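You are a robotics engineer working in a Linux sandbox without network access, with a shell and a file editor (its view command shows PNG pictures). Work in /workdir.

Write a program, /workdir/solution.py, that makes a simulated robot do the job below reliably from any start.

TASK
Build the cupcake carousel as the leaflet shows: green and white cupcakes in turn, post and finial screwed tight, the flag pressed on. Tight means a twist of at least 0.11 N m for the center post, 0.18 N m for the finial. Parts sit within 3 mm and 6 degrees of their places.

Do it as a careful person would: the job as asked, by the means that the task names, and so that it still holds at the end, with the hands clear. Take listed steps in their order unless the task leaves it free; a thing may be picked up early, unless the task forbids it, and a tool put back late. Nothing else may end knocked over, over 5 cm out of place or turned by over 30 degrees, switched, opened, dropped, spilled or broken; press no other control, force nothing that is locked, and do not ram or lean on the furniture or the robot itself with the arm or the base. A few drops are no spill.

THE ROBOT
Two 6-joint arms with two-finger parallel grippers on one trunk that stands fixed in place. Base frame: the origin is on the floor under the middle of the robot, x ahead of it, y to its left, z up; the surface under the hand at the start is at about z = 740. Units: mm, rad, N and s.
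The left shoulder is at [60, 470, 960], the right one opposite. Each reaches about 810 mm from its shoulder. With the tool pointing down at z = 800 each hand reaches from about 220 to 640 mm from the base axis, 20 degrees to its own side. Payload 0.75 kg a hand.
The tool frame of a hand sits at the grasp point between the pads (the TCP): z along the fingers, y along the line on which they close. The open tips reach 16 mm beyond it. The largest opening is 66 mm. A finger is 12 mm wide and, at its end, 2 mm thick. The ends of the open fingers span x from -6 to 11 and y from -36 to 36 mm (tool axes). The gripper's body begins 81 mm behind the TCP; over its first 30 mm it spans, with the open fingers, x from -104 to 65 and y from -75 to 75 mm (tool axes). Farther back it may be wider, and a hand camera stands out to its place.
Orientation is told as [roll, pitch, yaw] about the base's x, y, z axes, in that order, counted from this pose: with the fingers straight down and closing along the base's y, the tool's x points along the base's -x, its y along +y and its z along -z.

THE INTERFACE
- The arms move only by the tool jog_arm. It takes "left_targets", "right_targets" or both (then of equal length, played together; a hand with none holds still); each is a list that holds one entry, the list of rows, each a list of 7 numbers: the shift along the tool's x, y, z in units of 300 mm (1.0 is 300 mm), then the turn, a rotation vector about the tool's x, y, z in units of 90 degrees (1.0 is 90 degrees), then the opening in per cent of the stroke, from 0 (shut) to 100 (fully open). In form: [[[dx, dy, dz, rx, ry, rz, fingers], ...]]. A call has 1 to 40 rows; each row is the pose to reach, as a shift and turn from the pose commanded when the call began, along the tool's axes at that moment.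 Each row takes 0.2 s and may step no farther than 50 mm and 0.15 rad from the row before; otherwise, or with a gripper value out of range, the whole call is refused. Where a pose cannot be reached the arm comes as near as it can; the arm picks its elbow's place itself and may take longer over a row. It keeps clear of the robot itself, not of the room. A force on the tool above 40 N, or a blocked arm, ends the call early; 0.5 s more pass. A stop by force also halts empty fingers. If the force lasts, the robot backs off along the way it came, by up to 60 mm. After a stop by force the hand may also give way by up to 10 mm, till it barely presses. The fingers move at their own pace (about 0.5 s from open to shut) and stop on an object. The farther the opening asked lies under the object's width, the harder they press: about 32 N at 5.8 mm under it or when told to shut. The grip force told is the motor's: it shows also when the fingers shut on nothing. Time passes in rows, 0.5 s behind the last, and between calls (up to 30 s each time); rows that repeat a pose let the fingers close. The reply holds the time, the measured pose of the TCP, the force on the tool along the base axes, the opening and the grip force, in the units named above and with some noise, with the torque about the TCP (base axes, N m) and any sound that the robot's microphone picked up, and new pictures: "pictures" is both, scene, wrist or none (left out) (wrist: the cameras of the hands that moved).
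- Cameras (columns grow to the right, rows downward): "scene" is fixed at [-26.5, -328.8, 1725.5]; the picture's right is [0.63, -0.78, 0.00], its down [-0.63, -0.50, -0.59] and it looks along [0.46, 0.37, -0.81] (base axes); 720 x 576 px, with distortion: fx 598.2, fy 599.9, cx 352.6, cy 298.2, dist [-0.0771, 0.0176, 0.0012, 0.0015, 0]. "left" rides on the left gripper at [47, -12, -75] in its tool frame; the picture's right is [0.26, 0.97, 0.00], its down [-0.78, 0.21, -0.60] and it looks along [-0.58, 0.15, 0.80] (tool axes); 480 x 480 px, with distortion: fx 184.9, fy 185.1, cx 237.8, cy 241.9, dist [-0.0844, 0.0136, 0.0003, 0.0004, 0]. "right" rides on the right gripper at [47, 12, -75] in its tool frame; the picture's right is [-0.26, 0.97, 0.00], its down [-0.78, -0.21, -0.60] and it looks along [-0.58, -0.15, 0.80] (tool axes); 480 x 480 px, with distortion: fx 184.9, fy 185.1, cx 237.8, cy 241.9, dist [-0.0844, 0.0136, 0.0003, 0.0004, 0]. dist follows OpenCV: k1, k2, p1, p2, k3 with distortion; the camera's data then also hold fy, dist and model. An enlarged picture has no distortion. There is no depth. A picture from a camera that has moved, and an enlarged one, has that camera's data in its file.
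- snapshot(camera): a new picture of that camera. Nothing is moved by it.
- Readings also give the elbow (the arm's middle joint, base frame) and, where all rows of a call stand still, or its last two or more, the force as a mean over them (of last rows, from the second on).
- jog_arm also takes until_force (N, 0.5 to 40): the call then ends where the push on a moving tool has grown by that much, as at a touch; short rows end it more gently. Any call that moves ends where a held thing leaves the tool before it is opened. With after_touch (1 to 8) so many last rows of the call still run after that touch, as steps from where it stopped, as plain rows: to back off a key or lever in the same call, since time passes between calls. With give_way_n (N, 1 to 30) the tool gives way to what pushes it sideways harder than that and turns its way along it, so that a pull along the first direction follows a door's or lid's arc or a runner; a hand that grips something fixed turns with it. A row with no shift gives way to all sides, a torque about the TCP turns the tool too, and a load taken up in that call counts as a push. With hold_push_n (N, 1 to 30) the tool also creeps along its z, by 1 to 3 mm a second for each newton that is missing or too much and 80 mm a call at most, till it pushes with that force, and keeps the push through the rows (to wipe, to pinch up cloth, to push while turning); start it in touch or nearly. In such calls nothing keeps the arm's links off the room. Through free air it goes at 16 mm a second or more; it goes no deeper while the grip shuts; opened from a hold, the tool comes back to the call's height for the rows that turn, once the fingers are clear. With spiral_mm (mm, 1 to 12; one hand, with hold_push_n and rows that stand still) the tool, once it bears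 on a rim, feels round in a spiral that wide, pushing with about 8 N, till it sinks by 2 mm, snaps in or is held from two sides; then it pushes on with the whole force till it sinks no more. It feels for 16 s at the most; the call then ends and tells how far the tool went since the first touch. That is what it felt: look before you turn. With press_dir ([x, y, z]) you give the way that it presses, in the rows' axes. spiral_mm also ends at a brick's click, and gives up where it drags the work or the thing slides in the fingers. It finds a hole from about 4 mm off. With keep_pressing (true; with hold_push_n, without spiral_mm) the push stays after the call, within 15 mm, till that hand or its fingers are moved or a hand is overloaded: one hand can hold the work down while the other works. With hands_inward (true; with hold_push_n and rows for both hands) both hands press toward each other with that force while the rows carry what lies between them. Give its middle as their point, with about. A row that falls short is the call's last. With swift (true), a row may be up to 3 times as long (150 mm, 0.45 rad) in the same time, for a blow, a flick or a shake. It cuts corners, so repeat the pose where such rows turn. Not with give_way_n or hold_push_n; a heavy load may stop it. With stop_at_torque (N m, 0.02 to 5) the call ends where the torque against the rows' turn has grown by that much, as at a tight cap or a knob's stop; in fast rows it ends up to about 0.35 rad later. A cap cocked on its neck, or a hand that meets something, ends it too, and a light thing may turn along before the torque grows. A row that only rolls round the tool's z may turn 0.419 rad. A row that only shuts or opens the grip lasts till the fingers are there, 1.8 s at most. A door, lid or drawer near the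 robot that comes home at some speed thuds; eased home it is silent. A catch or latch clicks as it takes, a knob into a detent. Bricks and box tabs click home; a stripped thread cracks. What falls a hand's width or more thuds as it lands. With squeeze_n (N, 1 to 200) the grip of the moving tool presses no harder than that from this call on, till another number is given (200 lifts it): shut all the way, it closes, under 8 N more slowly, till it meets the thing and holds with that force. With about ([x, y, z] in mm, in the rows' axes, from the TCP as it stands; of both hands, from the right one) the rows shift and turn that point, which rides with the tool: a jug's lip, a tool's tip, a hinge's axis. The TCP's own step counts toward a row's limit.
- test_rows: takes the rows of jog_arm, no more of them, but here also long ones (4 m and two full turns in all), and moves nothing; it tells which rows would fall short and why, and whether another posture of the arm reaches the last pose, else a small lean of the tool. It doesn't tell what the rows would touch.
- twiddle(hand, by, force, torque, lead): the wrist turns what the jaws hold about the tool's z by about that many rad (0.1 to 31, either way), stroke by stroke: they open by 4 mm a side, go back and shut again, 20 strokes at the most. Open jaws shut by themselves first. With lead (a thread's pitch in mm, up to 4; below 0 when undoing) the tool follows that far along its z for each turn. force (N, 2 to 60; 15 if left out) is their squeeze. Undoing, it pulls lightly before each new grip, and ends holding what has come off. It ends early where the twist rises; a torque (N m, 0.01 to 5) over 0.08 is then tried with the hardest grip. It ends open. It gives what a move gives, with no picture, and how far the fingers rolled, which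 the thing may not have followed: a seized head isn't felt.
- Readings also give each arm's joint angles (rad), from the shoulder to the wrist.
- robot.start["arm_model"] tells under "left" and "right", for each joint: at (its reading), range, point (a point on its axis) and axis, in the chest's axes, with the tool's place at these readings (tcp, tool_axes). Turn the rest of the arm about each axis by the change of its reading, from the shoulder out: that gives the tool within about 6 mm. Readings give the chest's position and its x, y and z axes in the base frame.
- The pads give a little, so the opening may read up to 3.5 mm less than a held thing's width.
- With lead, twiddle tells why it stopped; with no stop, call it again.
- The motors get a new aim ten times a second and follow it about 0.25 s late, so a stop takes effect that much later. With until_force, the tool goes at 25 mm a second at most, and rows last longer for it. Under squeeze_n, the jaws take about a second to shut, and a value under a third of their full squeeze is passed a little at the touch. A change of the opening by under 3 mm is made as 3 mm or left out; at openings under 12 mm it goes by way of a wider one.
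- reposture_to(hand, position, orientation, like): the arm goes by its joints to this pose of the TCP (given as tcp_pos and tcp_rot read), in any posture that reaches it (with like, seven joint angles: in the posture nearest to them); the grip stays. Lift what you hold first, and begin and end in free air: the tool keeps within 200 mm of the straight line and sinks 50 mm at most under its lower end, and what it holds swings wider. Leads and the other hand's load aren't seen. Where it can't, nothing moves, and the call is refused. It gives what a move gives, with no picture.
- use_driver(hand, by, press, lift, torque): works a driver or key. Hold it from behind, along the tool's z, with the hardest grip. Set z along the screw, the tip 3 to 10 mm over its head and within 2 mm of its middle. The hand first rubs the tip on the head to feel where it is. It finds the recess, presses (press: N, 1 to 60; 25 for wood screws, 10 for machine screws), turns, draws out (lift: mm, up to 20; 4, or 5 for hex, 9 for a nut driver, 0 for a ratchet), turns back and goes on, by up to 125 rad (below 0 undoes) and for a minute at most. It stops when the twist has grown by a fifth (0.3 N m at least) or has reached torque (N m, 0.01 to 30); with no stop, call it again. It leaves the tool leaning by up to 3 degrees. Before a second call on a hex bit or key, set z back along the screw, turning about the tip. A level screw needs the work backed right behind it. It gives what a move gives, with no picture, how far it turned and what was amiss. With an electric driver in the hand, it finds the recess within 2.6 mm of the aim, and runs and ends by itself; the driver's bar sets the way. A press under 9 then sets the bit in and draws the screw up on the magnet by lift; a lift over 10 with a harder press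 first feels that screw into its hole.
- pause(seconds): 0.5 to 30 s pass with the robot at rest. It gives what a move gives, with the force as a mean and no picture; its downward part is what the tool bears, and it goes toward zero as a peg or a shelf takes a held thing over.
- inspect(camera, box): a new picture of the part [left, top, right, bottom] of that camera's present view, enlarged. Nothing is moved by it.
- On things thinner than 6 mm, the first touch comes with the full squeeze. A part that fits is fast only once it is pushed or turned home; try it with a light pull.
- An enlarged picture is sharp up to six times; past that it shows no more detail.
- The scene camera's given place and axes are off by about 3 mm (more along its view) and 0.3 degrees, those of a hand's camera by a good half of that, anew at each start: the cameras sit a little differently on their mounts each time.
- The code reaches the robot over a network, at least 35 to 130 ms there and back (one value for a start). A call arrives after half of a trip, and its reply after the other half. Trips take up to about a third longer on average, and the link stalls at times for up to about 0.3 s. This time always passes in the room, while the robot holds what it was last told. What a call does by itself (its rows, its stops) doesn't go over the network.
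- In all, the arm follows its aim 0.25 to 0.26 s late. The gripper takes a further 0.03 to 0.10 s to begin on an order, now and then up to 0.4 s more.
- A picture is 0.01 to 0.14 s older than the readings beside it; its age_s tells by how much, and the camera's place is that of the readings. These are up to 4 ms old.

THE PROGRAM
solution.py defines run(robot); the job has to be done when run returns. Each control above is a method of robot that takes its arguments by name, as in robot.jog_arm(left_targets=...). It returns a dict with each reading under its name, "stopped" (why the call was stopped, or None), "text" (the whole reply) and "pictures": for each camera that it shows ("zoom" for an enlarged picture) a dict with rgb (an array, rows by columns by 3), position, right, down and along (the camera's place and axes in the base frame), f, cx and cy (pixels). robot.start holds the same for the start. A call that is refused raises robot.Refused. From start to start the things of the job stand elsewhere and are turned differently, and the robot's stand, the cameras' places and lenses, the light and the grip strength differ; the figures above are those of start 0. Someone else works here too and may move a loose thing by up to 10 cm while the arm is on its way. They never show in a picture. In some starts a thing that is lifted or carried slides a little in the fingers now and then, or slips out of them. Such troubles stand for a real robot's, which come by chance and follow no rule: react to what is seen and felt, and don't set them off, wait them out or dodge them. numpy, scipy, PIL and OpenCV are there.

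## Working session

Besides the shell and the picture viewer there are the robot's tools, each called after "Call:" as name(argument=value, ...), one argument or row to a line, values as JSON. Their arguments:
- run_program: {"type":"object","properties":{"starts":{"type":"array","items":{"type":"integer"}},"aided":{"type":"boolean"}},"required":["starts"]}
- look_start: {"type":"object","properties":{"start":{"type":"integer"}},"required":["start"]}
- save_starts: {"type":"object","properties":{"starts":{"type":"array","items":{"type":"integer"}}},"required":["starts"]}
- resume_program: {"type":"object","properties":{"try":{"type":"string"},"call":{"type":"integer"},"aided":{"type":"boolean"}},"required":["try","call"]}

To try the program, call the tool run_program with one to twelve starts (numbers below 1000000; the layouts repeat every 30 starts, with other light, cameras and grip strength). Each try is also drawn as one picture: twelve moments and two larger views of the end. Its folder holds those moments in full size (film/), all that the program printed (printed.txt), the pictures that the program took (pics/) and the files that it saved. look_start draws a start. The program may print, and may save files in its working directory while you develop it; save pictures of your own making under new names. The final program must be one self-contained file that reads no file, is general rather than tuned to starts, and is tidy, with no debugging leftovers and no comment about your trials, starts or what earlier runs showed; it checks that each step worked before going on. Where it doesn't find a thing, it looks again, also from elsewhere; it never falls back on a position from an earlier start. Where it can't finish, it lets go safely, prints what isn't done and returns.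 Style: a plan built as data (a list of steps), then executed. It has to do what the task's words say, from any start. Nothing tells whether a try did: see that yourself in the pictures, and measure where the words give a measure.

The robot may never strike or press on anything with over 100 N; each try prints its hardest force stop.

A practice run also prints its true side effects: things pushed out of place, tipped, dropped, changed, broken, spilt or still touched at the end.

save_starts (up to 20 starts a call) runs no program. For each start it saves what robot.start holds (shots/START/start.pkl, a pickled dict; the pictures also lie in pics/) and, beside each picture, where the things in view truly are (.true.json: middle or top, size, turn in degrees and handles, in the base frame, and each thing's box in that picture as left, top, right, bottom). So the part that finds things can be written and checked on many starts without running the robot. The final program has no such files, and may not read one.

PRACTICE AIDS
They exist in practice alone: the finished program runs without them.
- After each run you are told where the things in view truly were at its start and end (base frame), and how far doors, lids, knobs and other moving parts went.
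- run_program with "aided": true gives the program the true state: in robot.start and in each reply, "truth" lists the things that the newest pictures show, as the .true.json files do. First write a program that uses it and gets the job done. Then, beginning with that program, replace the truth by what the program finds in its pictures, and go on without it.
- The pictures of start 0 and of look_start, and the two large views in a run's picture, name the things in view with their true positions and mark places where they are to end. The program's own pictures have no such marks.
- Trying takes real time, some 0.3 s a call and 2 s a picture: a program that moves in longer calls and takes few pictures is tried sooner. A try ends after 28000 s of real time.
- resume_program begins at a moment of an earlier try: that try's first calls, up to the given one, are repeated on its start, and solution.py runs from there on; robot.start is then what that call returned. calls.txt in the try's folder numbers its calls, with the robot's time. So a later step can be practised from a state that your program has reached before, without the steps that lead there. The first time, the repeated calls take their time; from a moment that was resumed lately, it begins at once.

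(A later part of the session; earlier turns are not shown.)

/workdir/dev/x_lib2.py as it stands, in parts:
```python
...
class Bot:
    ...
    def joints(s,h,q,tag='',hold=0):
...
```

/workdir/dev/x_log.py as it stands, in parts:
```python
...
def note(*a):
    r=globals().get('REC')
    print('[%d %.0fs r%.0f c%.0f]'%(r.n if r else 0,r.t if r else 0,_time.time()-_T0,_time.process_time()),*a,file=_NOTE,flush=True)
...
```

```bash
cd /workdir && cut -c1-330 runs/010_start0/note.txt
```

```text
[61 78s r105 c6] calibrate -> [22] [446.66 153.39 756.  ]
[61 78s r134 c23] take_stock [22] -> True [('bas', 447, 153), ('can', 570, -171), ('dru', 402, -381), ('cen', 285, -42), ('pol', 583, 436), ('pol', 587, 396), ('pol', 591, 356), ('pol', 579, 476), ('pol', 574, 515), ('pol', 595, 316), ('gre', 473, 417), ('gre', 397, 610), ('gre', 294, 492), ('whi', 458, 326), ('whi', 639, 635), 
[61 78s r136 c24] choose center post seat[447. 153. 756.] [6] -> (left center post T[  0.   0. 135.] lean12 seat[447. 153. 756.]) 
[63 107s r160 c24] check_part left center post -> 0.83 mid[287.3 -43.  838.3] true r post[-3. -2.  4.]
[65 111s r165 c24] check_part left center post -> 0.73 mid[287.4 -43.1 837.3] true r post[-3. -2.  5.]
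[67 114s r168 c24] home_in T[287.8 -42.9 880.7] lean13 -> 1.18 
[68 116s r171 c24] shut_on left center post 200.00 -> None gap 19.0 force 32.1
[70 118s r175 c25] check_grip left -> 0.74 grip[0.2 1.2 1.3][ 0.4  0.6 -0.2] gap19.0
[70 118s r175 c25] placing left seat[447. 153. 756.] -> (0.74 T[446.  154.3 893.6] lean13) 
[73 127s r186 c25] check_grip left -> 0.66 grip[-0.3  1.3  1.8][ 0.4  0.8 -0.2] gap19.0
[76 127s r190 c25] check_seat left center post seat[447. 153. 756.] -> (0.83 0.86) off[-1.7  2.4 23.7] tilt[ 0.  -0.2] grip[-0.2  1.2 -0.2][ 0.4  0.8 -0.2] gap19.0 trim[-0.1 -1.4 -0.8  0.   0.1  0.1] base[446.9 153.4] mid[445.2 155.5 871.3] true r post[-2. -4.  4.]
[77 128s r191 c25]   line err [-0.2  0.5  2.4] off[ 0.2 -0.3 16.4] tilt[-0.1  0.3] F [0.9, -0.7, 0.2] 
[81 132s r196 c25] home_in T[446.3 154.4 906. ] lean13 [ 30.66   0.24 132.5 ] -> 1.84 
[82 133s r199 c25]   line err [0.6 0.2 2.8] off[ 0.9 -0.4  5.8] tilt[-0.1  0.3] F [1.7, -1.8, 4.9] 
[84 135s r202 c25] press left 3.00 -> None off[ 0.8 -0.3  5.8] tilt[-0.1  0.3]
[87 135s r204 c25] check_seat left center post seat[447. 153. 756.] -> (0.80 0.87) off[-0.  -0.1  5.8] tilt[-0.  -0.1] grip[-0.1  1.2 -0.2][ 0.6  1.1 -0.2] gap19.0 trim[-0.2 -1.3 -0.8  0.   0.1  0.1] base[446.8 153.3] mid[446.8 153.1 853.4] true r post[-2. -3.  4.]
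[89 139s r209 c25] let_go left seat[447. 153. 756.] -> None 
[92 139s r211 c26] check_seat left center post seat[447. 153. 756.] -> (0.83 0.87) off[-0.  -0.   5.7] tilt[-0.  -0.1] grip[-0.1  1.2 -0.2][ 0.6  1.1 -0.2] gap30.0 trim[-0.1 -1.5 -0.6  0.   0.1  0.1] base[446.9 153.3] mid[446.8 153.1 853.3] true r post[-2. -3.  4.]
[92 139s r212 c26] stroke left 25 T[  0.   0. 135.] lean12
[94 148s r221 c26] check_part left center post -> 0.62 mid[446.7 152.7 851.6] true r post[-2. -3.  5.]
[96 149s r224 c27] check_part left center post -> 0.76 mid[446.9 152.9 851.3] true r post[-2. -3.  6.]
[97 151s r225 c27] home_in T[446.9 152.8 894.7] lean12 -> 0.63 
[97 151s r225 c27] home_in T[446.9 153.3 894.7] lean12 -> 0.76 
[100 160s r239 c27] turn 0 10 gap 19.4 8.2 dz -0.7 dp[-1.3 -0.6 -2.8] Mz0.08 lag[ -8.   5.  -7.   4.   0. -11.] dp[-0.   1.1 -2.9] Mz0.10 lag[  8.   8. -12.  -4.   5. -11.] ["left joints allow a turn about the tool's z of: [0.524, -5.411]"]
[106 171s r252 c27] check_seat left center post seat[447. 154. 756.] -> (0.78 0.91) off[ 0.  -0.   5.1] tilt[0. 0.] grip[-0.1  1.2 -0.2][ 0.6  1.1 -0.2] gap34.3 trim[-0.3 -0.3 -0.4  0.1 -0.1  0. ] base[446.6 153.6] mid[446.7 153.6 852.7] true r post[-2. -4.  3.]
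[106 171s r252 c27]    base yaw -30.00
[108 172s r253 c27] home_in T[446.6 153.6 896.1] lean12 -> 0.72 
[111 181s r266 c27] turn 1 10 gap 19.4 8.4 dz -0.8 dp[ 0.   1.4 -0.7] Mz0.07 lag[ -3.   9.  -6.   4.  -5. -10.] dp[ 2.5  0.3 -1.1] Mz0.09 lag[10. 10. -7. -5. 11. -6.] ["left joints allow a turn about the tool's z of: [0.524, -5.411]"]
[117 191s r281 c27] check_seat left center post seat[447. 154. 756.] -> (0.79 0.90) off[-0.  -0.   4.6] tilt[0. 0.] grip[-0.1  1.2 -0.2][ 0.6  1.1 -0.2] gap34.3 trim[-0.5 -0.7 -0.4  0.1 -0.1  0. ] base[446.5 153.7] mid[446.6 153.7 852.2] true r post[-2. -4.  4.]
[117 191s r281 c27]    base yaw -30.00
[121 195s r284 c27] home_in T[446.5 153.7 895.6] lean12 -> 0.53 
[124 203s r298 c27] turn 2 10 gap 19.4 8.7 dz -1.2 dp[-0.2 -0.8  2.6] Mz0.06 lag[ -7.  20. -16.   3.  13.  -9.] dp[ 0.1 -0.1  2. ] Mz0.09 lag[  6.  15.  -7.  -3.   1. -11.] ["left joints allow a turn about the tool's z of: [0.524, -5.411]"]
[130 213s r313 c27] check_seat left center post seat[447. 154. 756.] -> (0.78 0.90) off[-0.  -0.   3.9] tilt[0. 0.] grip[-0.1  1.2 -0.2][ 0.6  1.1 -0.2] gap34.3 trim[-0.3 -0.4 -0.3  0.1 -0.1  0. ] base[446.6 153.7] mid[446.6 153.7 851.5] true r post[-2. -4.  3.]
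[130 213s r313 c27]    base yaw -30.00
[131 214s r315 c27] home_in T[446.6 153.7 894.9] lean12 -> 0.73 
[134 223s r330 c27] turn 3 10 gap 19.4 8.8 dz -1.0 dp[-0.4 -0.3 -0.3] Mz0.08 lag[ -8.  15. -16.   7.  14. -16.] dp[ 0.6 -0.3 -0.9] Mz0.09 lag[  5.  16. -17.  -2.  17. -13.] ["left joints allow a turn about the tool's z of: [0.524, -5.411]"]
[140 233s r345 c28] check_seat left center post seat[447. 154. 756.] -> (0.79 0.90) off[ 0.  -0.1  3.3] tilt[0. 0.] grip[-0.1  1.2 -0.2][ 0.6  1.1 -0.2] gap34.3 trim[-0.4 -0.3 -0.5  0.1 -0.1  0. ] base[446.6 153.7] mid[446.6 153.7 850.9] true r post[-2. -4.  3.]
[140 233s r345 c28]    base yaw -29.99
[142 235s r347 c28] home_in T[446.6 153.7 894.3] lean12 -> 0.83 
[145 244s r362 c28] turn 4 10 gap 19.4 8.4 dz -0.9 dp[ 0.1 -0.3  0.1] Mz0.08 lag[ -7.  10.  -5.   6.   1. -15.] dp[ 0.5 -0.1 -0.2] Mz0.08 lag[  6.  14. -12.  -4.   9. -12.] ["left joints allow a turn about the tool's z of: [0.524, -5.411]"]
[151 254s r378 c28] check_seat left center post seat[447. 154. 756.] -> (0.78 0.90) off[-0.  -0.   2.7] tilt[0. 0.] grip[-0.1  1.2 -0.2][ 0.6  1.1 -0.2] gap34.3 trim[-0.3 -0.5 -0.4  0.1 -0.1  0. ] base[446.6 153.7] mid[446.6 153.7 850.3] true r post[-2. -4.  4.]
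[151 254s r378 c28]    base yaw -30.00
[154 257s r381 c28] home_in T[446.6 153.7 893.7] lean12 -> 0.60 
[157 266s r396 c28] turn 5 10 gap 19.4 9.0 dz -0.9 dp[-0.2 -0.6  0.8] Mz0.07 lag[ -6.  17. -16.   0.  14.  -9.] dp[ 0.1 -0.2  0.1] Mz0.11 lag[  5.  14. -12.  -2.   8. -14.] ["left joints allow a turn about the tool's z of: [0.524, -5.411]"]
[163 276s r411 c28] check_seat left center post seat[447. 154. 756.] -> (0.78 0.90) off[0.  0.  1.9] tilt[0. 0.] grip[-0.1  1.2 -0.2][ 0.6  1.1 -0.2] gap34.3 trim[-0.3 -0.5 -0.4  0.1 -0.1  0. ] base[446.6 153.7] mid[446.6 153.8 849.5] true r post[-2. -4.  4.]
[163 276s r411 c28]    base yaw -30.00
[164 277s r412 c28] home_in T[446.6 153.7 892.9] lean12 -> 0.97 
[167 286s r425 c28] turn 6 10 gap 19.4 9.2 dz -1.1 dp[-0.  -0.1  0.5] Mz0.05 lag[ -6.  13.  -9.   5.   4. -15.] dp[ 1.   0.1 -0.1] Mz0.10 lag[ 8. 12. -8. -6.  6. -9.] ["left joints allow a turn about the tool's z of: [0.524, -5.411]"]
[173 296s r438 c28] check_seat left center post seat[447. 154. 756.] -> (0.78 0.90) off[0.1 0.1 0.8] tilt[ 0. -0.] grip[-0.1  1.2 -0.2][ 0.6  1.1 -0.2] gap34.3 trim[-0.4 -0.5 -0.6  0.1 -0.1  0. ] base[446.6 153.7] mid[446.7 153.8 848.4] true r post[-2. -4.  4.]
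[173 296s r438 c28]    base yaw -30.00
[174 297s r439 c28] home_in T[446.6 153.7 891.8] lean12 -> 1.11 
[177 306s r450 c28] turn 7 10 gap 19.7 8.7 dz -1.2 dp[-0.2  0.1 -0. ] Mz0.09 lag[ -5.  15. -15.   0.  11.  -8.] dp[ 0.8 -0.2 -0.6] Mz0.15 lag[  6.  10.  -5.  -3.   4. -18.] ["left joints allow a turn about the tool's z of: [0.524, -5.411]"]
[183 316s r462 c28] check_seat left center post seat[447. 154. 756.] -> (0.78 0.90) off[0.  0.  0.5] tilt[ 0. -0.] grip[-0.1  1.2 -0.2][ 0.6  1.1 -0.2] gap33.6 trim[-0.4 -0.5 -0.5  0.1 -0.1  0. ] base[446.5 153.7] mid[446.6 153.7 848.1] true r post[-2. -4.  4.]
[183 316s r462 c29]    base yaw -30.00
[184 317s r463 c29] home_in T[446.5 153.7 891.5] lean12 -> 0.95 
[187 326s r476 c29] turn 8 10 gap 19.7 9.4 dz -2.2 dp[-0.1  1.  -0.9] Mz0.17 lag[ -3.  10. -10.   1.   2. -13.] dp[ 3.4  0.4 -1.3] Mz0.09 lag[ 10.   5.   0.  -3.   6. -11.] ["left joints allow a turn about the tool's z of: [0.524, -5.411]"]
[193 336s r490 c29] check_seat left center post seat[447. 154. 756.] -> (0.78 0.90) off[0.  0.  0.5] tilt[ 0. -0.] grip[-0.1  1.2 -0.2][ 0.6  1.1 -0.2] gap33.6 trim[-0.3 -0.6 -0.5  0.1 -0.1  0. ] base[446.6 153.7] mid[446.6 153.7 848.1] true r post[-2. -4.  4.]
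[193 336s r490 c29]    base yaw -30.00
[194 337s r491 c29] home_in T[446.6 153.7 891.5] lean12 -> 0.83 
[197 345s r504 c29] turn 9 10 gap 19.7 8.4 dz -1.3 dp[-0.3  0.5 -1.5] Mz0.15 lag[ -5.   8.  -7.   4.   0. -19.] dp[ 3.3  0.7 -1.8] Mz0.09 lag[11.  9. -9. -5. 15. -7.] ["left joints allow a turn about the tool's z of: [0.524, -5.411]"]
[203 355s r518 c29] check_seat left center post seat[447. 154. 756.] -> (0.78 0.90) off[0.  0.  0.5] tilt[ 0. -0.] grip[-0.1  1.2 -0.2][ 0.6  1.1 -0.2] gap33.6 trim[-0.3 -0.5 -0.5  0.1 -0.1  0. ] base[446.6 153.7] mid[446.6 153.7 848.1] true r post[-2. -4.  4.]
[203 355s r518 c29]    base yaw -30.00
[203 355s r518 c29] home_in T[446.6 153.7 891.5] lean12 -> 0.98 
[206 364s r531 c29] turn 10 10 gap 19.4 8.6 dz -1.9 dp[ 0.1 -0.5 -1.7] Mz0.21 lag[ -4.   8.  -9.  -3.   7. -16.] dp[ 4.9  1.  -1.9] Mz0.18 lag[ 14.  11. -11.  -5.  23. -13.] ["left joints allow a turn about the tool's z of: [0.524, -5.411]"]
[212 375s r542 c29] check_seat left center post seat[447. 154. 756.] -> (0.78 0.90) off[0.1 0.  0.5] tilt[0. 0.] grip[-0.1  1.2 -0.2][ 0.6  1.1 -0.2] gap34.3 trim[-0.3 -0.2 -0.3  0.1 -0.2  0. ] base[446.5 153.7] mid[446.6 153.7 848.1] true r post[-2. -4.  4.]
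[212 375s r542 c29]    base yaw -30.02
[213 376s r543 c29] home_in T[446.5 153.7 891.5] lean12 -> 0.91 
[216 385s r553 c29] turn 11 10 gap 19.4 9.2 dz -1.2 dp[ 0.3  0.4 -1.5] Mz0.14 lag[ -2.   9. -10.  -4.   6. -10.] dp[ 4.7  0.5 -1.4] Mz0.18 lag[ 13.   8.  -4.  -6.  16. -16.] ["left joints allow a turn about the tool's z of: [0.524, -5.411]"]
[222 395s r563 c30] check_seat left center post seat[446. 154. 756.] -> (0.78 0.90) off[0.  0.  0.5] tilt[ 0. -0.] grip[-0.1  1.2 -0.2][ 0.6  1.1 -0.2] gap34.3 trim[-0.4 -0.4 -0.4  0.1 -0.1  0. ] base[446.5 153.7] mid[446.5 153.7 848.1] true r post[-2. -4.  4.]
[222 395s r563 c30]    base yaw -30.02
[223 396s r563 c30] home_in T[446.5 153.7 891.5] lean12 -> 0.63 
[226 405s r573 c30] turn 12 10 gap 19.7 7.9 dz -1.8 dp[-0.   0.1 -1.1] Mz0.17 lag[ -4.  10. -10.  -2.   5. -14.] dp[ 3.1  0.5 -1.6] Mz0.19 lag[ 10.   9.  -8.  -4.  13. -14.] ["left joints allow a turn about the tool's z of: [0.524, -5.411]"]
[232 416s r584 c30] check_seat left center post seat[446. 154. 756.] -> (0.79 0.90) off[0.  0.1 0.5] tilt[ 0. -0.] grip[-0.1  1.2 -0.2][ 0.6  1.1 -0.2] gap34.6 trim[-0.3 -0.5 -0.4  0.1 -0.1  0. ] base[446.5 153.7] mid[446.6 153.7 848.1] true r post[-2. -4.  4.]
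[232 416s r584 c30]    base yaw -30.02
[232 416s r584 c30] home_in T[446.5 153.7 891.5] lean12 -> 0.60 
[235 425s r594 c30] turn 13 10 gap 19.7 9.2 dz -2.2 dp[ 0.2 -0.5 -1.7] Mz0.18 lag[ -6.   6.  -5.   3.   3. -18.] dp[ 4.4  0.6 -1.7] Mz0.22 lag[ 11.   4.   1.  -3.   9. -15.] ["left joints allow a turn about the tool's z of: [0.524, -5.411]"]
[241 434s r603 c30] check_seat left center post seat[447. 154. 756.] -> (0.78 0.90) off[0.  0.  0.5] tilt[ 0. -0.] grip[-0.1  1.2 -0.2][ 0.6  1.1 -0.2] gap34.3 trim[-0.3 -0.5 -0.4  0.1 -0.1  0. ] base[446.5 153.7] mid[446.6 153.8 848.1] true r post[-2. -4.  4.]
[241 434s r603 c30]    base yaw -30.02
[242 436s r606 c31] choose drum seat[447. 154. 756.] [6] -> (right drum T[ -0.   -7.6 112.5] lean72 seat[447. 154. 756.]) 
[244 441s r610 c31] check_part right drum -> 0.70 mid[ 402.7 -380.   796.9] true r drum[-1. -5.  3.]
[246 442s r612 c32] check_part right drum -> 0.74 mid[ 402.5 -379.4  796.7] true r drum[-1. -6.  3.]
[247 444s r613 c32] home_in T[ 402.5 -386.8  849.3] lean72 -> 1.19 
[248 446s r615 c32] shut_on right drum 20 -> None gap 38.4 force 18.5
[250 448s r618 c32] check_grip right -> 0.53 grip[-4.3  0.1  2.7][ 0.3 -8.5 -1.5] gap38.4
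[250 448s r618 c32] placing right seat[447. 154. 756.] -> (0.74 T[437.2 146.5 866.6] lean64) 
[254 464s r636 c32] check_grip right -> 0.62 grip[ 4.1 -0.4 10.8][ 0.5 -7.2 -1.9] gap38.4
[257 464s r639 c33] check_seat right drum seat[447. 154. 756.] -> (0.37 0.90) off[ -0.6  -3.2 187.1] tilt[-1.6 -0.7] grip[ 6.2 -0.5  6.5][  0.4 -10.1  -2. ] gap38.4 trim[-0.6 -0.1 -3.1  0.   0.  -0. ] base[447.2 153.9] mid[ 444.8  149.9 1003. ] true r drum[-12.  -7.   8.]
[258 464s r639 c33] check_grip right -> 0.67 grip[ 7.3 -0.3  8.1][ 0.4 -0.8 -0.6] gap38.4
[261 464s r642 c33] check_seat right drum seat[447. 153. 756.] -> (0.26 0.90) off[-17.8 -11.9 186.8] tilt[8.5 5.8] grip[ 5.  -0.1  7.6][ 0.4  2.  -0.9] gap38.4 trim[-0.8  0.6 -0.2  0.   0.  -0. ] base[446.7 153. ] mid[ 437.9  147.2 1001.8] true r drum[-5. -4.  9.]
[261 464s r642 c33] placing right seat[447. 153. 756.] -> (0.73 T[443.2 140.1 876.2] lean74) 
[263 471s r650 c33] check_grip right -> 0.62 grip[ 7.2 -0.3  8.9][ 0.4  1.4 -0.6] gap38.4
[266 471s r652 c33] check_seat right drum seat[446. 153. 756.] -> (0.29 0.92) off[  5.4  -4.6 198.5] tilt[0.5 0.8] grip[ 6.5 -0.9  7.6][ 0.5  3.5 -0.6] gap38.4 trim[-0.3 -2.9 -0.5  0.   0.  -0. ] base[446.1 153.5] mid[ 452.   149.6 1014.5] true r drum[-7. -4. 10.]
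[267 471s r654 c34] check_grip right -> 0.54 grip[ 8.7 -0.5  6.7][0.3 1.2 0.2] gap38.4
[270 471s r656 c34] check_seat right drum seat[446. 153. 756.] -> (0.36 0.92) off[  4.2  -3.7 198. ] tilt[1.2 0.4] grip[ 8.3 -1.2  7.9][0.4 3.3 0.2] gap38.4 trim[-1.7 -2.7 -0.6  0.   0.  -0. ] base[446.  153.4] mid[ 451.5  150.1 1014. ] true r drum[-6. -4. 11.]
[271 474s r658 c34]   line err [-0.6  0.7  1.4] off[ -0.6   1.1 188.4] tilt[ 0.  -0.2] F [4.4, 7.0, -0.2] 
[272 474s r660 c34] home_in T[ 441.4  141.1 1066.3] lean76 [116.11  -1.15  43.45] -> 0.41 
[273 477s r662 c34]   line err [ 0.3 -0.2  2. ] off[  0.1   0.6 178.1] tilt[ 0.1 -0.4] F [0.1, -0.2, 0.5] 
[274 479s r664 c34]   line err [ 0.8 -0.9  0.9] off[  0.4  -1.1 157.9] tilt[0.2 0.1] F [0.5, 0.3, 0.8] 
[278 482s r669 c34] home_in T[ 441.3  141.1 1036.3] lean76 [116.11  -1.15  43.45] -> 1.09 
[279 484s r671 c34]   line err [ 1.3 -0.2  2.3] off[  1.8   0.4 148.4] tilt[-0.2 -0.3] F [0.8, 0.0, 2.5] 
[280 491s r680 c34]   line err [ 4.3  2.4 16.2] off[ 4.9  6.3 16.7] tilt[-0.3 -1.8] F [1.7, 2.0, 5.1] 
[282 493s r683 c34] press right 3.00 -> None off[ 5.   7.2 15.5] tilt[-0.1 -2. ]
[284 497s r686 c34] let_go right seat[446. 153. 756.] -> None 
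[287 497s r688 c34] check_seat right drum seat[447. 153. 756.] -> (0.11 0.85) off[ 3.9  5.6 11.2] tilt[ 0.3 -0.8] grip[ 8.3 -1.2  7.9][0.4 3.3 0.2] gap50.4 trim[ 0.9 -0.1 -0.7 -0.1 -0.2  0. ] base[446.7 153.3] mid[451.  158.1 827.2] true r drum[-6. -8. -7.]
[287 497s r688 c34] end
```

```bash
cd /workdir && cat > tmp/n.sh <<'E'
#!/bin/bash
# usage n.sh dir [from] [to]
sed -e 's/ r[0-9]* c[0-9]*\]/]/' -e 's/\["left joints.*//' -e 's/\["right joints.*//' -e 's/center post/post/g' -e 's/seat\[[^]]*\]//g' -e 's/  */ /g' $1/note.txt | grep -v "base yaw" | sed -n "${2:-1},${3:-9999}p" | cut -c1-${W:-260}
E
chmod +x tmp/n.sh; tmp/n.sh runs/010_start13 | grep -v home_in | awk '/check_seat/ && /post ->/ {sub(/grip.*/,"")} {print}'; grep "base yaw" runs/010_start13/note.txt | awk '{print $NF}' | tr '\n' ' '
```

```text
[61 83s] calibrate -> [22] [449.54 52.21 756. ]
[61 83s] take_stock [22] -> True [('bas', 450, 52), ('can', 545, -268), ('dru', 290, -438), ('cen', 290, -187), ('pol', 539, 377), ('pol', 535, 418), ('pol', 541, 297), ('pol', 540, 337), ('pol', 542, 257), ('pol', 543, 217), ('gre', 412, 375), ('gre', 626, 20
[61 83s] choose post [6] -> (right post T[ 0. 0. 135.] lean22 ) 
[63 109s] check_part right post -> 0.77 mid[ 288.8 -188.3 837.8] true r post[-4. -1. 4.]
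[65 111s] check_part right post -> 0.83 mid[ 289.6 -188.3 836.2] true r post[-5. -1. 6.]
[67 115s] shut_on right post 200.00 -> None gap 19.0 force 33.3
[69 117s] check_grip right -> 0.70 grip[-1.9 -0.9 1.4][-0.6 0.6 0.5] gap19.0
[69 117s] placing right -> (0.76 T[447.8 51.4 891.1] lean23) 
[72 128s] check_grip right -> 0.74 grip[-1.2 -0.8 1.2][-0.5 0.4 0.5] gap19.0
[75 128s] check_seat right post -> (0.78 0.91) off[-0.2 -0. 25.8] tilt[-0.5 -0.4] 
[76 130s] line err [0.5 1.6 1.9] off[ 1.4 2.4 15.9] tilt[-0.4 -0.4] F [-6.3, -8.2, -2.6] 
[80 134s] line err [ 0.7 -0.7 2.1] off[ 1. -0.4 5.1] tilt[-0.1 -0.1] F [2.1, 2.7, 6.5] 
[82 136s] press right 3.00 -> None off[ 0.8 -0.1 5.2] tilt[-0.2 -0.4]
[85 136s] check_seat right post -> (0.78 0.90) off[ 0.1 -0. 5.6] tilt[ 0. -0.2] 
[87 140s] let_go right -> None 
[90 140s] check_seat right post -> (0.81 0.91) off[ 0.4 -0.1 5.3] tilt[-0.2 0. ] 
[90 140s] stroke left 21 T[ 0. 0. 135.] lean22
[93 151s] check_part left post -> 0.74 mid[450.4 53.1 852.3] true r post[-5. -3. 5.]
[95 153s] check_part left post -> 0.78 mid[450.6 53.5 851.7] true r post[-6. -3. 5.]
[104 168s] turn 0 10 gap 19.4 9.0 dz -0.7 dp[-0.3 0.1 -0.9] Mz0.06 lag[ -7. -14. 10. 9. -7. -16.] dp[-1.3 -0.4 -1.3] Mz0.08 lag[ -6. 15. -17. -1. 8. -10.] 
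[110 176s] check_seat left post -> (0.73 0.87) off[ 0.1 -0.1 5. ] tilt[0.3 1. ] 
[117 189s] turn 1 10 gap 19.4 7.8 dz 0.3 dp[-0.6 0.2 -4.2] Mz0.05 lag[ -5. -16. 2. -2. 5. -5.] dp[ 0.3 1.4 -3.6] Mz0.08 lag[ -4. 16. -27. 3. 19. -6.] 
[123 198s] check_seat left post -> (0.73 0.86) off[ 0.2 -0.1 4.5] tilt[0.4 1.1] 
[127 207s] turn 2 10 gap 19.4 9.6 dz -0.6 dp[ 0. 0.3 -1.1] Mz0.05 lag[ -5. -12. 4. 5. 2. -10.] dp[-0.4 -0.4 -1.2] Mz0.11 lag[ -6. 15. -17. 0. 11. -5.] 
[133 216s] check_seat left post -> (0.72 0.87) off[ 0.2 -0.1 4. ] tilt[0.4 1.2] 
[137 226s] turn 3 10 gap 19.4 8.9 dz -1.0 dp[-0.3 0.3 -0.1] Mz0.07 lag[ -6. -12. 9. 3. -6. -10.] dp[-0.1 -0.1 -0.6] Mz0.09 lag[ -5. 13. -11. 2. 5. -8.] 
[143 235s] check_seat left post -> (0.72 0.87) off[ 0.2 -0.1 3.5] tilt[0.4 1.3] 
[148 245s] turn 4 10 gap 19.4 7.9 dz -0.7 dp[-0.3 0.5 -1.5] Mz0.04 lag[ -5. -10. -0. 3. 7. -9.] dp[-0.5 0. -1.9] Mz0.08 lag[ -5. 15. -19. 1. 12. -6.] 
[154 254s] check_seat left post -> (0.72 0.87) off[ 0.1 -0.1 3. ] tilt[0.3 1.1] 
[158 264s] turn 5 10 gap 19.7 8.8 dz -1.1 dp[-0.5 0.2 -0.5] Mz0.08 lag[ -7. -12. 7. 8. -4. -17.] dp[-0. -0. -1.1] Mz0.07 lag[ -3. 9. -7. -3. 1. -11.] 
[164 273s] check_seat left post -> (0.72 0.87) off[ 0.1 -0.2 2.6] tilt[0.4 1.2] 
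[168 282s] turn 6 10 gap 19.4 9.2 dz -0.7 dp[-1. 0.6 -1.8] Mz0.04 lag[ -7. -10. -1. 9. 5. -16.] dp[ 0.3 0.3 -2.2] Mz0.08 lag[ -4. 8. -6. 0. 1. -11.] 
[174 291s] check_seat left post -> (0.71 0.88) off[ 0.1 -0.2 2.1] tilt[0.4 1.2] 
[178 301s] turn 7 10 gap 19.4 9.2 dz -1.0 dp[-1.1 0.9 -0.9] Mz0.10 lag[ -4. -11. 6. -4. -6. -6.] dp[ 0.2 0.7 -1.5] Mz0.07 lag[ -4. 15. -19. 1. 11. -6.] 
[184 310s] check_seat left post -> (0.72 0.87) off[ 0.2 -0.1 1.3] tilt[0.4 1.3] 
[191 321s] turn 8 16 gap 19.4 14.7 dz -0.7 dp[-0. 0.3 -2.2] Mz0.04 lag[ -4. -12. -0. -1. 9. -6.] dp[-0.3 -0. -2.6] Mz0.09 lag[ -4. 11. -15. -2. 9. -10.] 
[197 330s] check_seat left post -> (0.71 0.88) off[ 0.2 -0.2 0.9] tilt[0.4 1.2] 
[200 338s] turn 9 16 gap 19.4 15.2 dz -1.3 dp[ 0.5 0. -1. ] Mz0.08 lag[ -3. -14. 10. -4. -2. -3.] dp[ 0.5 0.9 -1.9] Mz0.15 lag[ -3. 11. -12. 0. 5. -11.] 
[206 348s] check_seat left post -> (0.71 0.88) off[ 0.2 -0.1 0.3] tilt[0.3 1.1] 
[213 359s] turn 10 24 gap 19.0 20.0 dz -1.8 dp[ 0.1 -0.1 -0.4] Mz0.16 lag[ -5. -11. 5. 2. 3. -11.] dp[ 0.4 0.9 -1.3] Mz0.27 lag[ -2. 16. -19. -1. 11. -11.] 
[219 368s] check_seat left post -> (0.73 0.88) off[ 0.2 -0.1 0.3] tilt[0.3 1.1] 
[222 376s] turn 11 24 gap 19.0 20.0 dz -1.7 dp[ 0.9 -0.9 -0.8] Mz0.10 lag[ -6. -14. 9. 5. 4. -15.] dp[ 1.2 1.9 -1.2] Mz0.24 lag[ 0. 10. -9. -1. 0. -14.] 
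[228 385s] check_seat left post -> (0.72 0.88) off[ 0.2 -0.1 0.4] tilt[0.4 1.2] 
[231 393s] turn 12 200 gap 19.0 33.4 dz -1.4 dp[ 0.4 -0.3 -0.7] Mz0.17 lag[ -5. -13. 7. 2. 2. -17.] dp[-0. 0.2 -1.5] Mz0.34 lag[ -3. 13. -16. -5. 9. -10.] 
[237 402s] check_seat left post -> (0.72 0.88) off[ 0.1 -0.2 0.6] tilt[0.4 1.3] 
[240 409s] turn 13 200 gap 19.0 33.6 dz -1.6 dp[ 0.4 -0.1 -0.8] Mz0.16 lag[ -4. -13. 8. -2. -1. -14.] dp[ 0.9 1.6 -1.5] Mz0.33 lag[ -0. 15. -20. -4. 11. -11.] 
[246 418s] check_seat left post -> (0.72 0.88) off[ 0.2 -0. 0.1] tilt[0.3 1.1] 
[247 420s] choose drum [6] -> (right drum T[ 0. 0. 95.] lean37 ) 
[250 436s] check_part right drum -> 0.43 mid[ 288.4 -442.3 795.7] true r drum[-3. -1. 4.]
[252 437s] check_part right drum -> 0.46 mid[ 288.1 -442.1 795.8] true r drum[-3. -1. 4.]
[254 441s] shut_on right drum 20 -> None gap 39.4 force 18.8
[256 443s] check_grip right -> 0.55 grip[-2.9 -0.8 4.2][-0.2 2.3 0.4] gap39.4
[256 443s] placing right -> (0.74 T[447. 48.6 852.3] lean39) 
[260 459s] check_grip right -> 0.46 grip[-1.4 -0.8 1.8][-0.2 1. 0.4] gap39.4
[263 459s] check_seat right drum -> (0.79 0.87) off[ -0.4 0.9 199.9] tilt[-0.8 -0.8] grip[-2.3 -0.2 -0.4][-0. 1.3 0.1] gap39.4 trim[ 0.6 1. 0.3 -0. 0.3 -0. ] base[449.4 51.7] mid[ 448.1 51.8 1015.9] true r drum[-4. -2. 3.]
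[264 461s] line err [-0.9 1.8 1.5] off[ -0.9 2.4 188.5] tilt[-0. -0.3] F [1.3, 2.9, 1.4] 
[267 465s] line err [ 0.2 0.1 -1.4] off[ 0.3 0.2 174.6] tilt[-0. -0.] F [2.7, 3.1, -1.2] 
[268 466s] line err [0.3 1. 1.2] off[ 0.2 1.5 158.2] tilt[ 0.1 -0.3] F [5.5, 5.8, 1.1] 
[273 471s] line err [0.4 0.8 2.5] off[ 0.5 1.3 148.5] tilt[-0.1 -0.3] F [4.7, 3.3, 1.0] 
[274 476s] line err [-0.7 1.2 1.4] off[-0.5 1.8 1.4] tilt[-0.1 -0.4] F [1.2, 0.1, 1.6] 
[276 478s] press right 3.00 -> None off[-0.3 2.1 1.3] tilt[-0.1 -0.5]
[278 482s] let_go right -> None 
[281 482s] check_seat right drum -> (0.67 0.85) off[ 0.9 0.5 -0.1] tilt[-0.5 0.3] grip[-2.3 -0.2 -0.4][-0. 1.3 0.1] gap49.6 trim[ 0.7 1.1 -0.8 -0.1 0.1 -0.1] base[449.4 51.7] mid[449.7 52.5 815.9] true r drum[-5. -3. 4.]
[281 482s] end
-29.96 -29.94 -29.95 -29.96 -29.96 -29.97 -29.96 -29.96 -29.96 -29.96 -29.96 -29.96 -29.97 -29.97 
```

View /workdir/runs/010_start0/film.png

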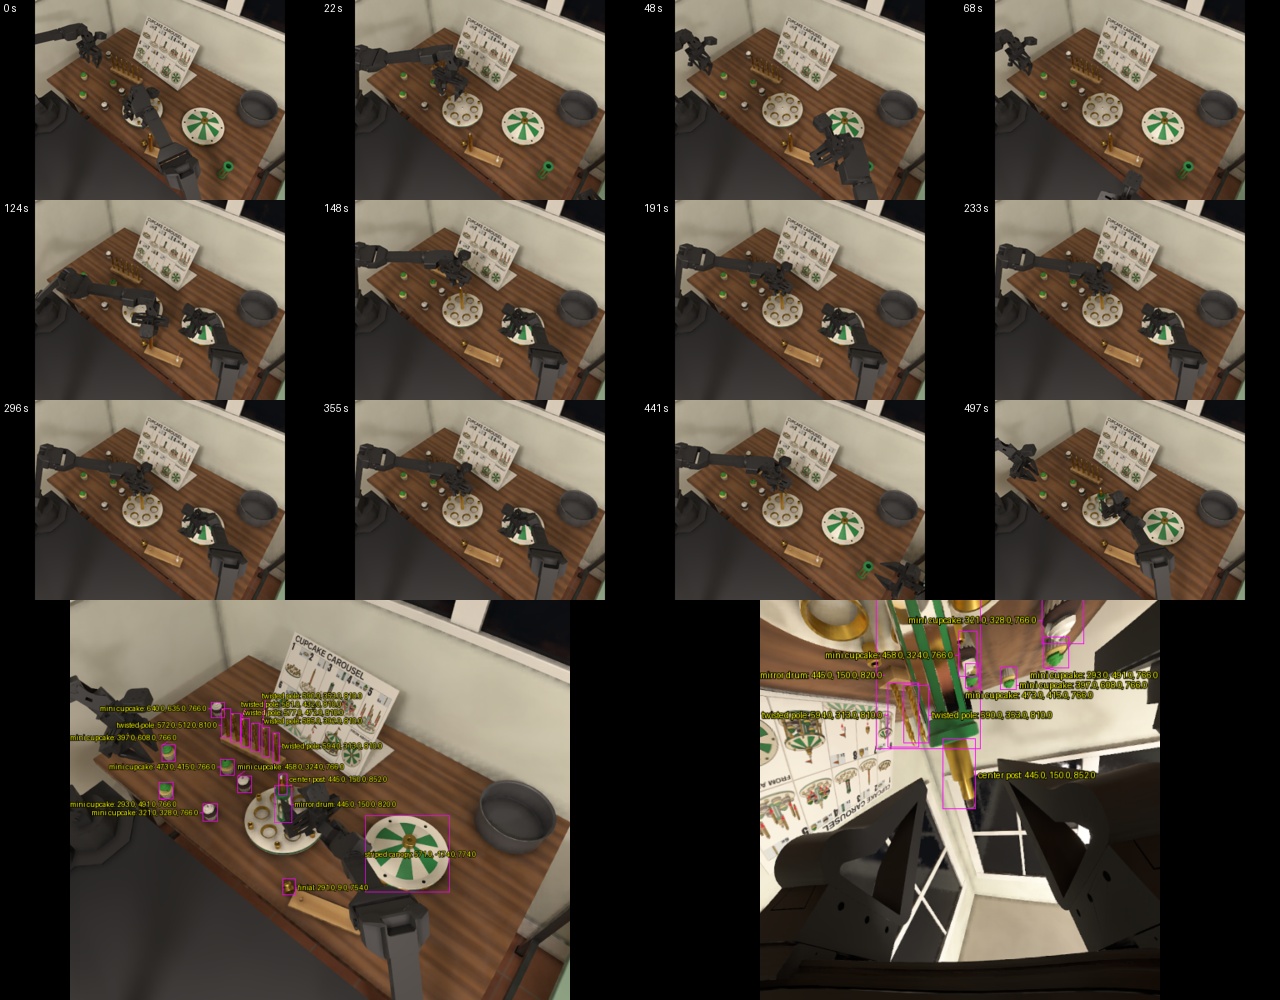

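```bash
cd /workdir && for s in 3 11; do echo == $s; tmp/n.sh runs/010_start$s | awk '/choose finial/{p=1} p' | grep -v home_in | head -60; done; grep -h "check_seat.*post" runs/010_start3/note.txt runs/010_start11/note.txt | sed 's/.*off\[/[/; s/ grip.*//' | tr '\n' ' '
```

```text
== 3
[173 308s] choose finial [6] RAISES no hand can bring a finial to its place
[173 308s] TROUBLE no hand can bring a finial to its place
[173 308s] choose finial [6] RAISES no hand can bring a finial to its place
[173 308s] TROUBLE no hand can bring a finial to its place
[173 308s] choose finial [6] RAISES no hand can bring a finial to its place
[173 308s] TROUBLE no hand can bring a finial to its place
[173 308s] choose finial [6] RAISES no hand can bring a finial to its place
[173 308s] TROUBLE no hand can bring a finial to its place
[173 308s] Traceback (most recent call last):
 File "solution.py", line 1649, in run
 seat=Seat(frame(175*Z),post,(8.,)); fin=screw(bring(FINIAL,seat,2.),seat,[10]*8)
 ~~~~~^^^^^^^^^^^^^^^^
 File "solution.py", line 1624, in bring
 raise Trouble('gave up')
<run_path>.Trouble: gave up

[173 308s] end
== 11
[180 302s] choose finial [6] -> (right finial T[-3. 3.9 20.9] lean-45 ) 
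[182 310s] check_part right finial -> 0.45 mid[ 395.5 -203.9 760.4] true finial[12. 3. -6.]
[184 312s] check_part right finial -> 0.47 mid[ 394.7 -203.7 761.6] true finial[13. 3. -8.]
[191 321s] shut_on right finial 200.00 RAISES the fingers missed the finial
[191 321s] LOST the fingers missed the finial
[212 365s] take_stock [11] -> True [('bas', 439, 101), ('cen', 439, 101), ('can', 575, -171), ('dru', 332, -303), ('pol', 566, 480), ('pol', 564, 317), ('pol', 564, 278), ('pol', 564, 437), ('pol', 564, 356), ('pol', 564, 396), ('gre', 614, 73), ('gre', 279, 3
[212 365s] choose finial [6] -> (right finial T[-5.4 0. 20.4] lean51 ) 
[215 381s] check_part right finial -> 0.77 mid[ 402.1 -201.3 749.4] true finial[6. 0. 5.]
[218 383s] check_part right finial -> 0.75 mid[ 401.9 -201.3 749.3] true finial[6. 0. 5.]
[225 394s] shut_on right finial 200.00 RAISES the fingers missed the finial
[225 394s] LOST the fingers missed the finial
[246 438s] take_stock [11] -> True [('bas', 439, 101), ('cen', 439, 101), ('can', 575, -171), ('dru', 332, -303), ('pol', 564, 317), ('pol', 564, 396), ('pol', 564, 278), ('pol', 566, 480), ('pol', 565, 437), ('pol', 564, 357), ('gre', 279, 322), ('gre', 653, 
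[246 438s] choose finial [6] -> (right finial T[-2.5 4.3 20.9] lean-45 ) 
[248 452s] check_part right finial -> 0.42 mid[ 395.6 -201. 759.4] true finial[10. 3. -5.]
[250 454s] check_part right finial -> 0.43 mid[ 394.6 -200.8 760.7] true finial[11. 3. -7.]
[257 463s] shut_on right finial 200.00 RAISES the fingers missed the finial
[257 463s] LOST the fingers missed the finial
[278 507s] take_stock [11] -> True [('bas', 439, 101), ('cen', 439, 101), ('can', 575, -171), ('dru', 332, -303), ('pol', 564, 278), ('pol', 564, 317), ('pol', 566, 479), ('pol', 564, 397), ('pol', 565, 437), ('pol', 564, 357), ('gre', 279, 322), ('gre', 653, 
[278 507s] choose finial [6] RAISES no hand can bring a finial to its place
[278 507s] TROUBLE no hand can bring a finial to its place
[278 507s] Traceback (most recent call last):
 File "solution.py", line 1649, in run
 seat=Seat(frame(175*Z),post,(8.,)); fin=screw(bring(FINIAL,seat,2.),seat,[10]*8)
 ~~~~~^^^^^^^^^^^^^^^^
 File "solution.py", line 1624, in bring
 raise Trouble('gave up')
<run_path>.Trouble: gave up

[278 507s] end
[ 0.1 -1.2 25.4] tilt[0.  0.1] [-0.1 -0.   5.7] tilt[-0.  -0.1] [-0.1 -0.1  5.4] tilt[-0.   0.1] [-0.  -0.1  5.1] tilt[0. 0.] [-0.  -0.1  4.5] tilt[0. 0.] [-0.  -0.1  3.8] tilt[0.  0.1] [-0.  -0.1  3.2] tilt[0.  0.1] [-0.  -0.1  2.6] tilt[0. 0.] [-0.  -0.1  1.7] tilt[0.  0.1] [ 0.  -0.1  0.9] tilt[0. 0.] [-0.  -0.1  0.6] tilt[0.  0.1] [ 0.4 -1.7 24.2] tilt[-0.4  0.7] [ 0.  -0.   5.6] tilt[0.  0.1] [ 0.  -0.   5.3] tilt[ 0.  -0.1] [ 0.  -0.1  5.2] tilt[-0.  -0.1] [ 0.  -0.1  4.6] tilt[-0. -0.] [ 0.  -0.1  4. ] tilt[-0. -0.] [ 0.  -0.1  3.3] tilt[-0.  -0.1] [ 0.  -0.2  2.5] tilt[-0. -0.] [0.1 0.  1.4] tilt[-0.1 -0.1] [ 0.1 -0.   0.9] tilt[-0.1 -0.1] [ 0.1 -0.1  0.7] tilt[-0.1 -0.1] 
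```

```bash
cd /workdir && ls runs/010_start11 | tail -22; grep take_stock runs/010_start11/note.txt | sed 's/.*(.fla/(fla/' ; grep take_stock runs/010_start3/note.txt| sed 's/.*(.fla/(fla/'; cat dev/mont.py; python3 - <<'E'
import cv2,numpy as np,glob
fs=sorted(glob.glob('runs/010_start11/v0*part.jpg'))[-6:]
print(fs)
ims=[cv2.imread(f) for f in fs]
w=max(i.shape[1] for i in ims)
ims=[cv2.resize(np.pad(i,((0,0),(0,w-i.shape[1]),(0,0))),None,fx=.62,fy=.62,interpolation=cv2.INTER_AREA) for i in ims]
cv2.imwrite('tmp/a.jpg',np.vstack([np.hstack(ims[k:k+2]) for k in (0,2,4)]))
E
```

```text
v0065_part.jpg
v0071_grip.jpg
v0074_grip.jpg
v0077_seat.jpg
v0085_seat.jpg
v0090_seat.jpg
v0093_part.jpg
v0095_part.jpg
v0107_seat.jpg
v0117_seat.jpg
v0128_seat.jpg
v0138_seat.jpg
v0148_seat.jpg
v0159_seat.jpg
v0169_seat.jpg
v0179_seat.jpg
v0182_part.jpg
v0184_part.jpg
v0215_part.jpg
v0218_part.jpg
v0248_part.jpg
v0250_part.jpg
(fla', 311, -224), ('fin', 398, -205)]
(fla', 311, -223), ('fin', 390, -214)]
(fla', 311, -223), ('fin', 397, -202)]
(fla', 311, -224), ('fin', 391, -211)]
(fla', 321, -232), ('fin', 290, -258)]
import sys, cv2, numpy as np
def mont(files, cols=None, out='tmp/a.jpg', h=None, width=1900):
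    ims=[cv2.imread(f) if isinstance(f,str) else f for f in files]
    if h: ims=[cv2.resize(i,(max(int(i.shape[1]*h/i.shape[0]),1),h),interpolation=cv2.INTER_AREA) for i in ims]
    rows=[[]]
    for i in ims:
        if rows[-1] and (len(rows[-1])==cols if cols else sum(j.shape[1] for j in rows[-1])+i.shape[1]>width): rows.append([])
        rows[-1].append(i)
    W=max(sum(j.shape[1] for j in r) for r in rows); H=[max(j.shape[0] for j in r) for r in rows]
    M=np.zeros((sum(H),W,3),np.uint8); y=0
    for r,hh in zip(rows,H):
        x=0
        for i in r: M[y:y+i.shape[0],x:x+i.shape[1]]=i; x+=i.shape[1]
        y+=hh
    s=min(1,2000/max(M.shape[:2]))
    if s<1: M=cv2.resize(M,None,fx=s,fy=s,interpolation=cv2.INTER_AREA)
    cv2.imwrite(out,M,[cv2.IMWRITE_JPEG_QUALITY,92])
if __name__=='__main__':
    mont(sys.argv[3:], int(sys.argv[1]) or None, h=int(sys.argv[2]) or None)
['runs/010_start11/v0182_part.jpg', 'runs/010_start11/v0184_part.jpg', 'runs/010_start11/v0215_part.jpg', 'runs/010_start11/v0218_part.jpg', 'runs/010_start11/v0248_part.jpg', 'runs/010_start11/v0250_part.jpg']
```

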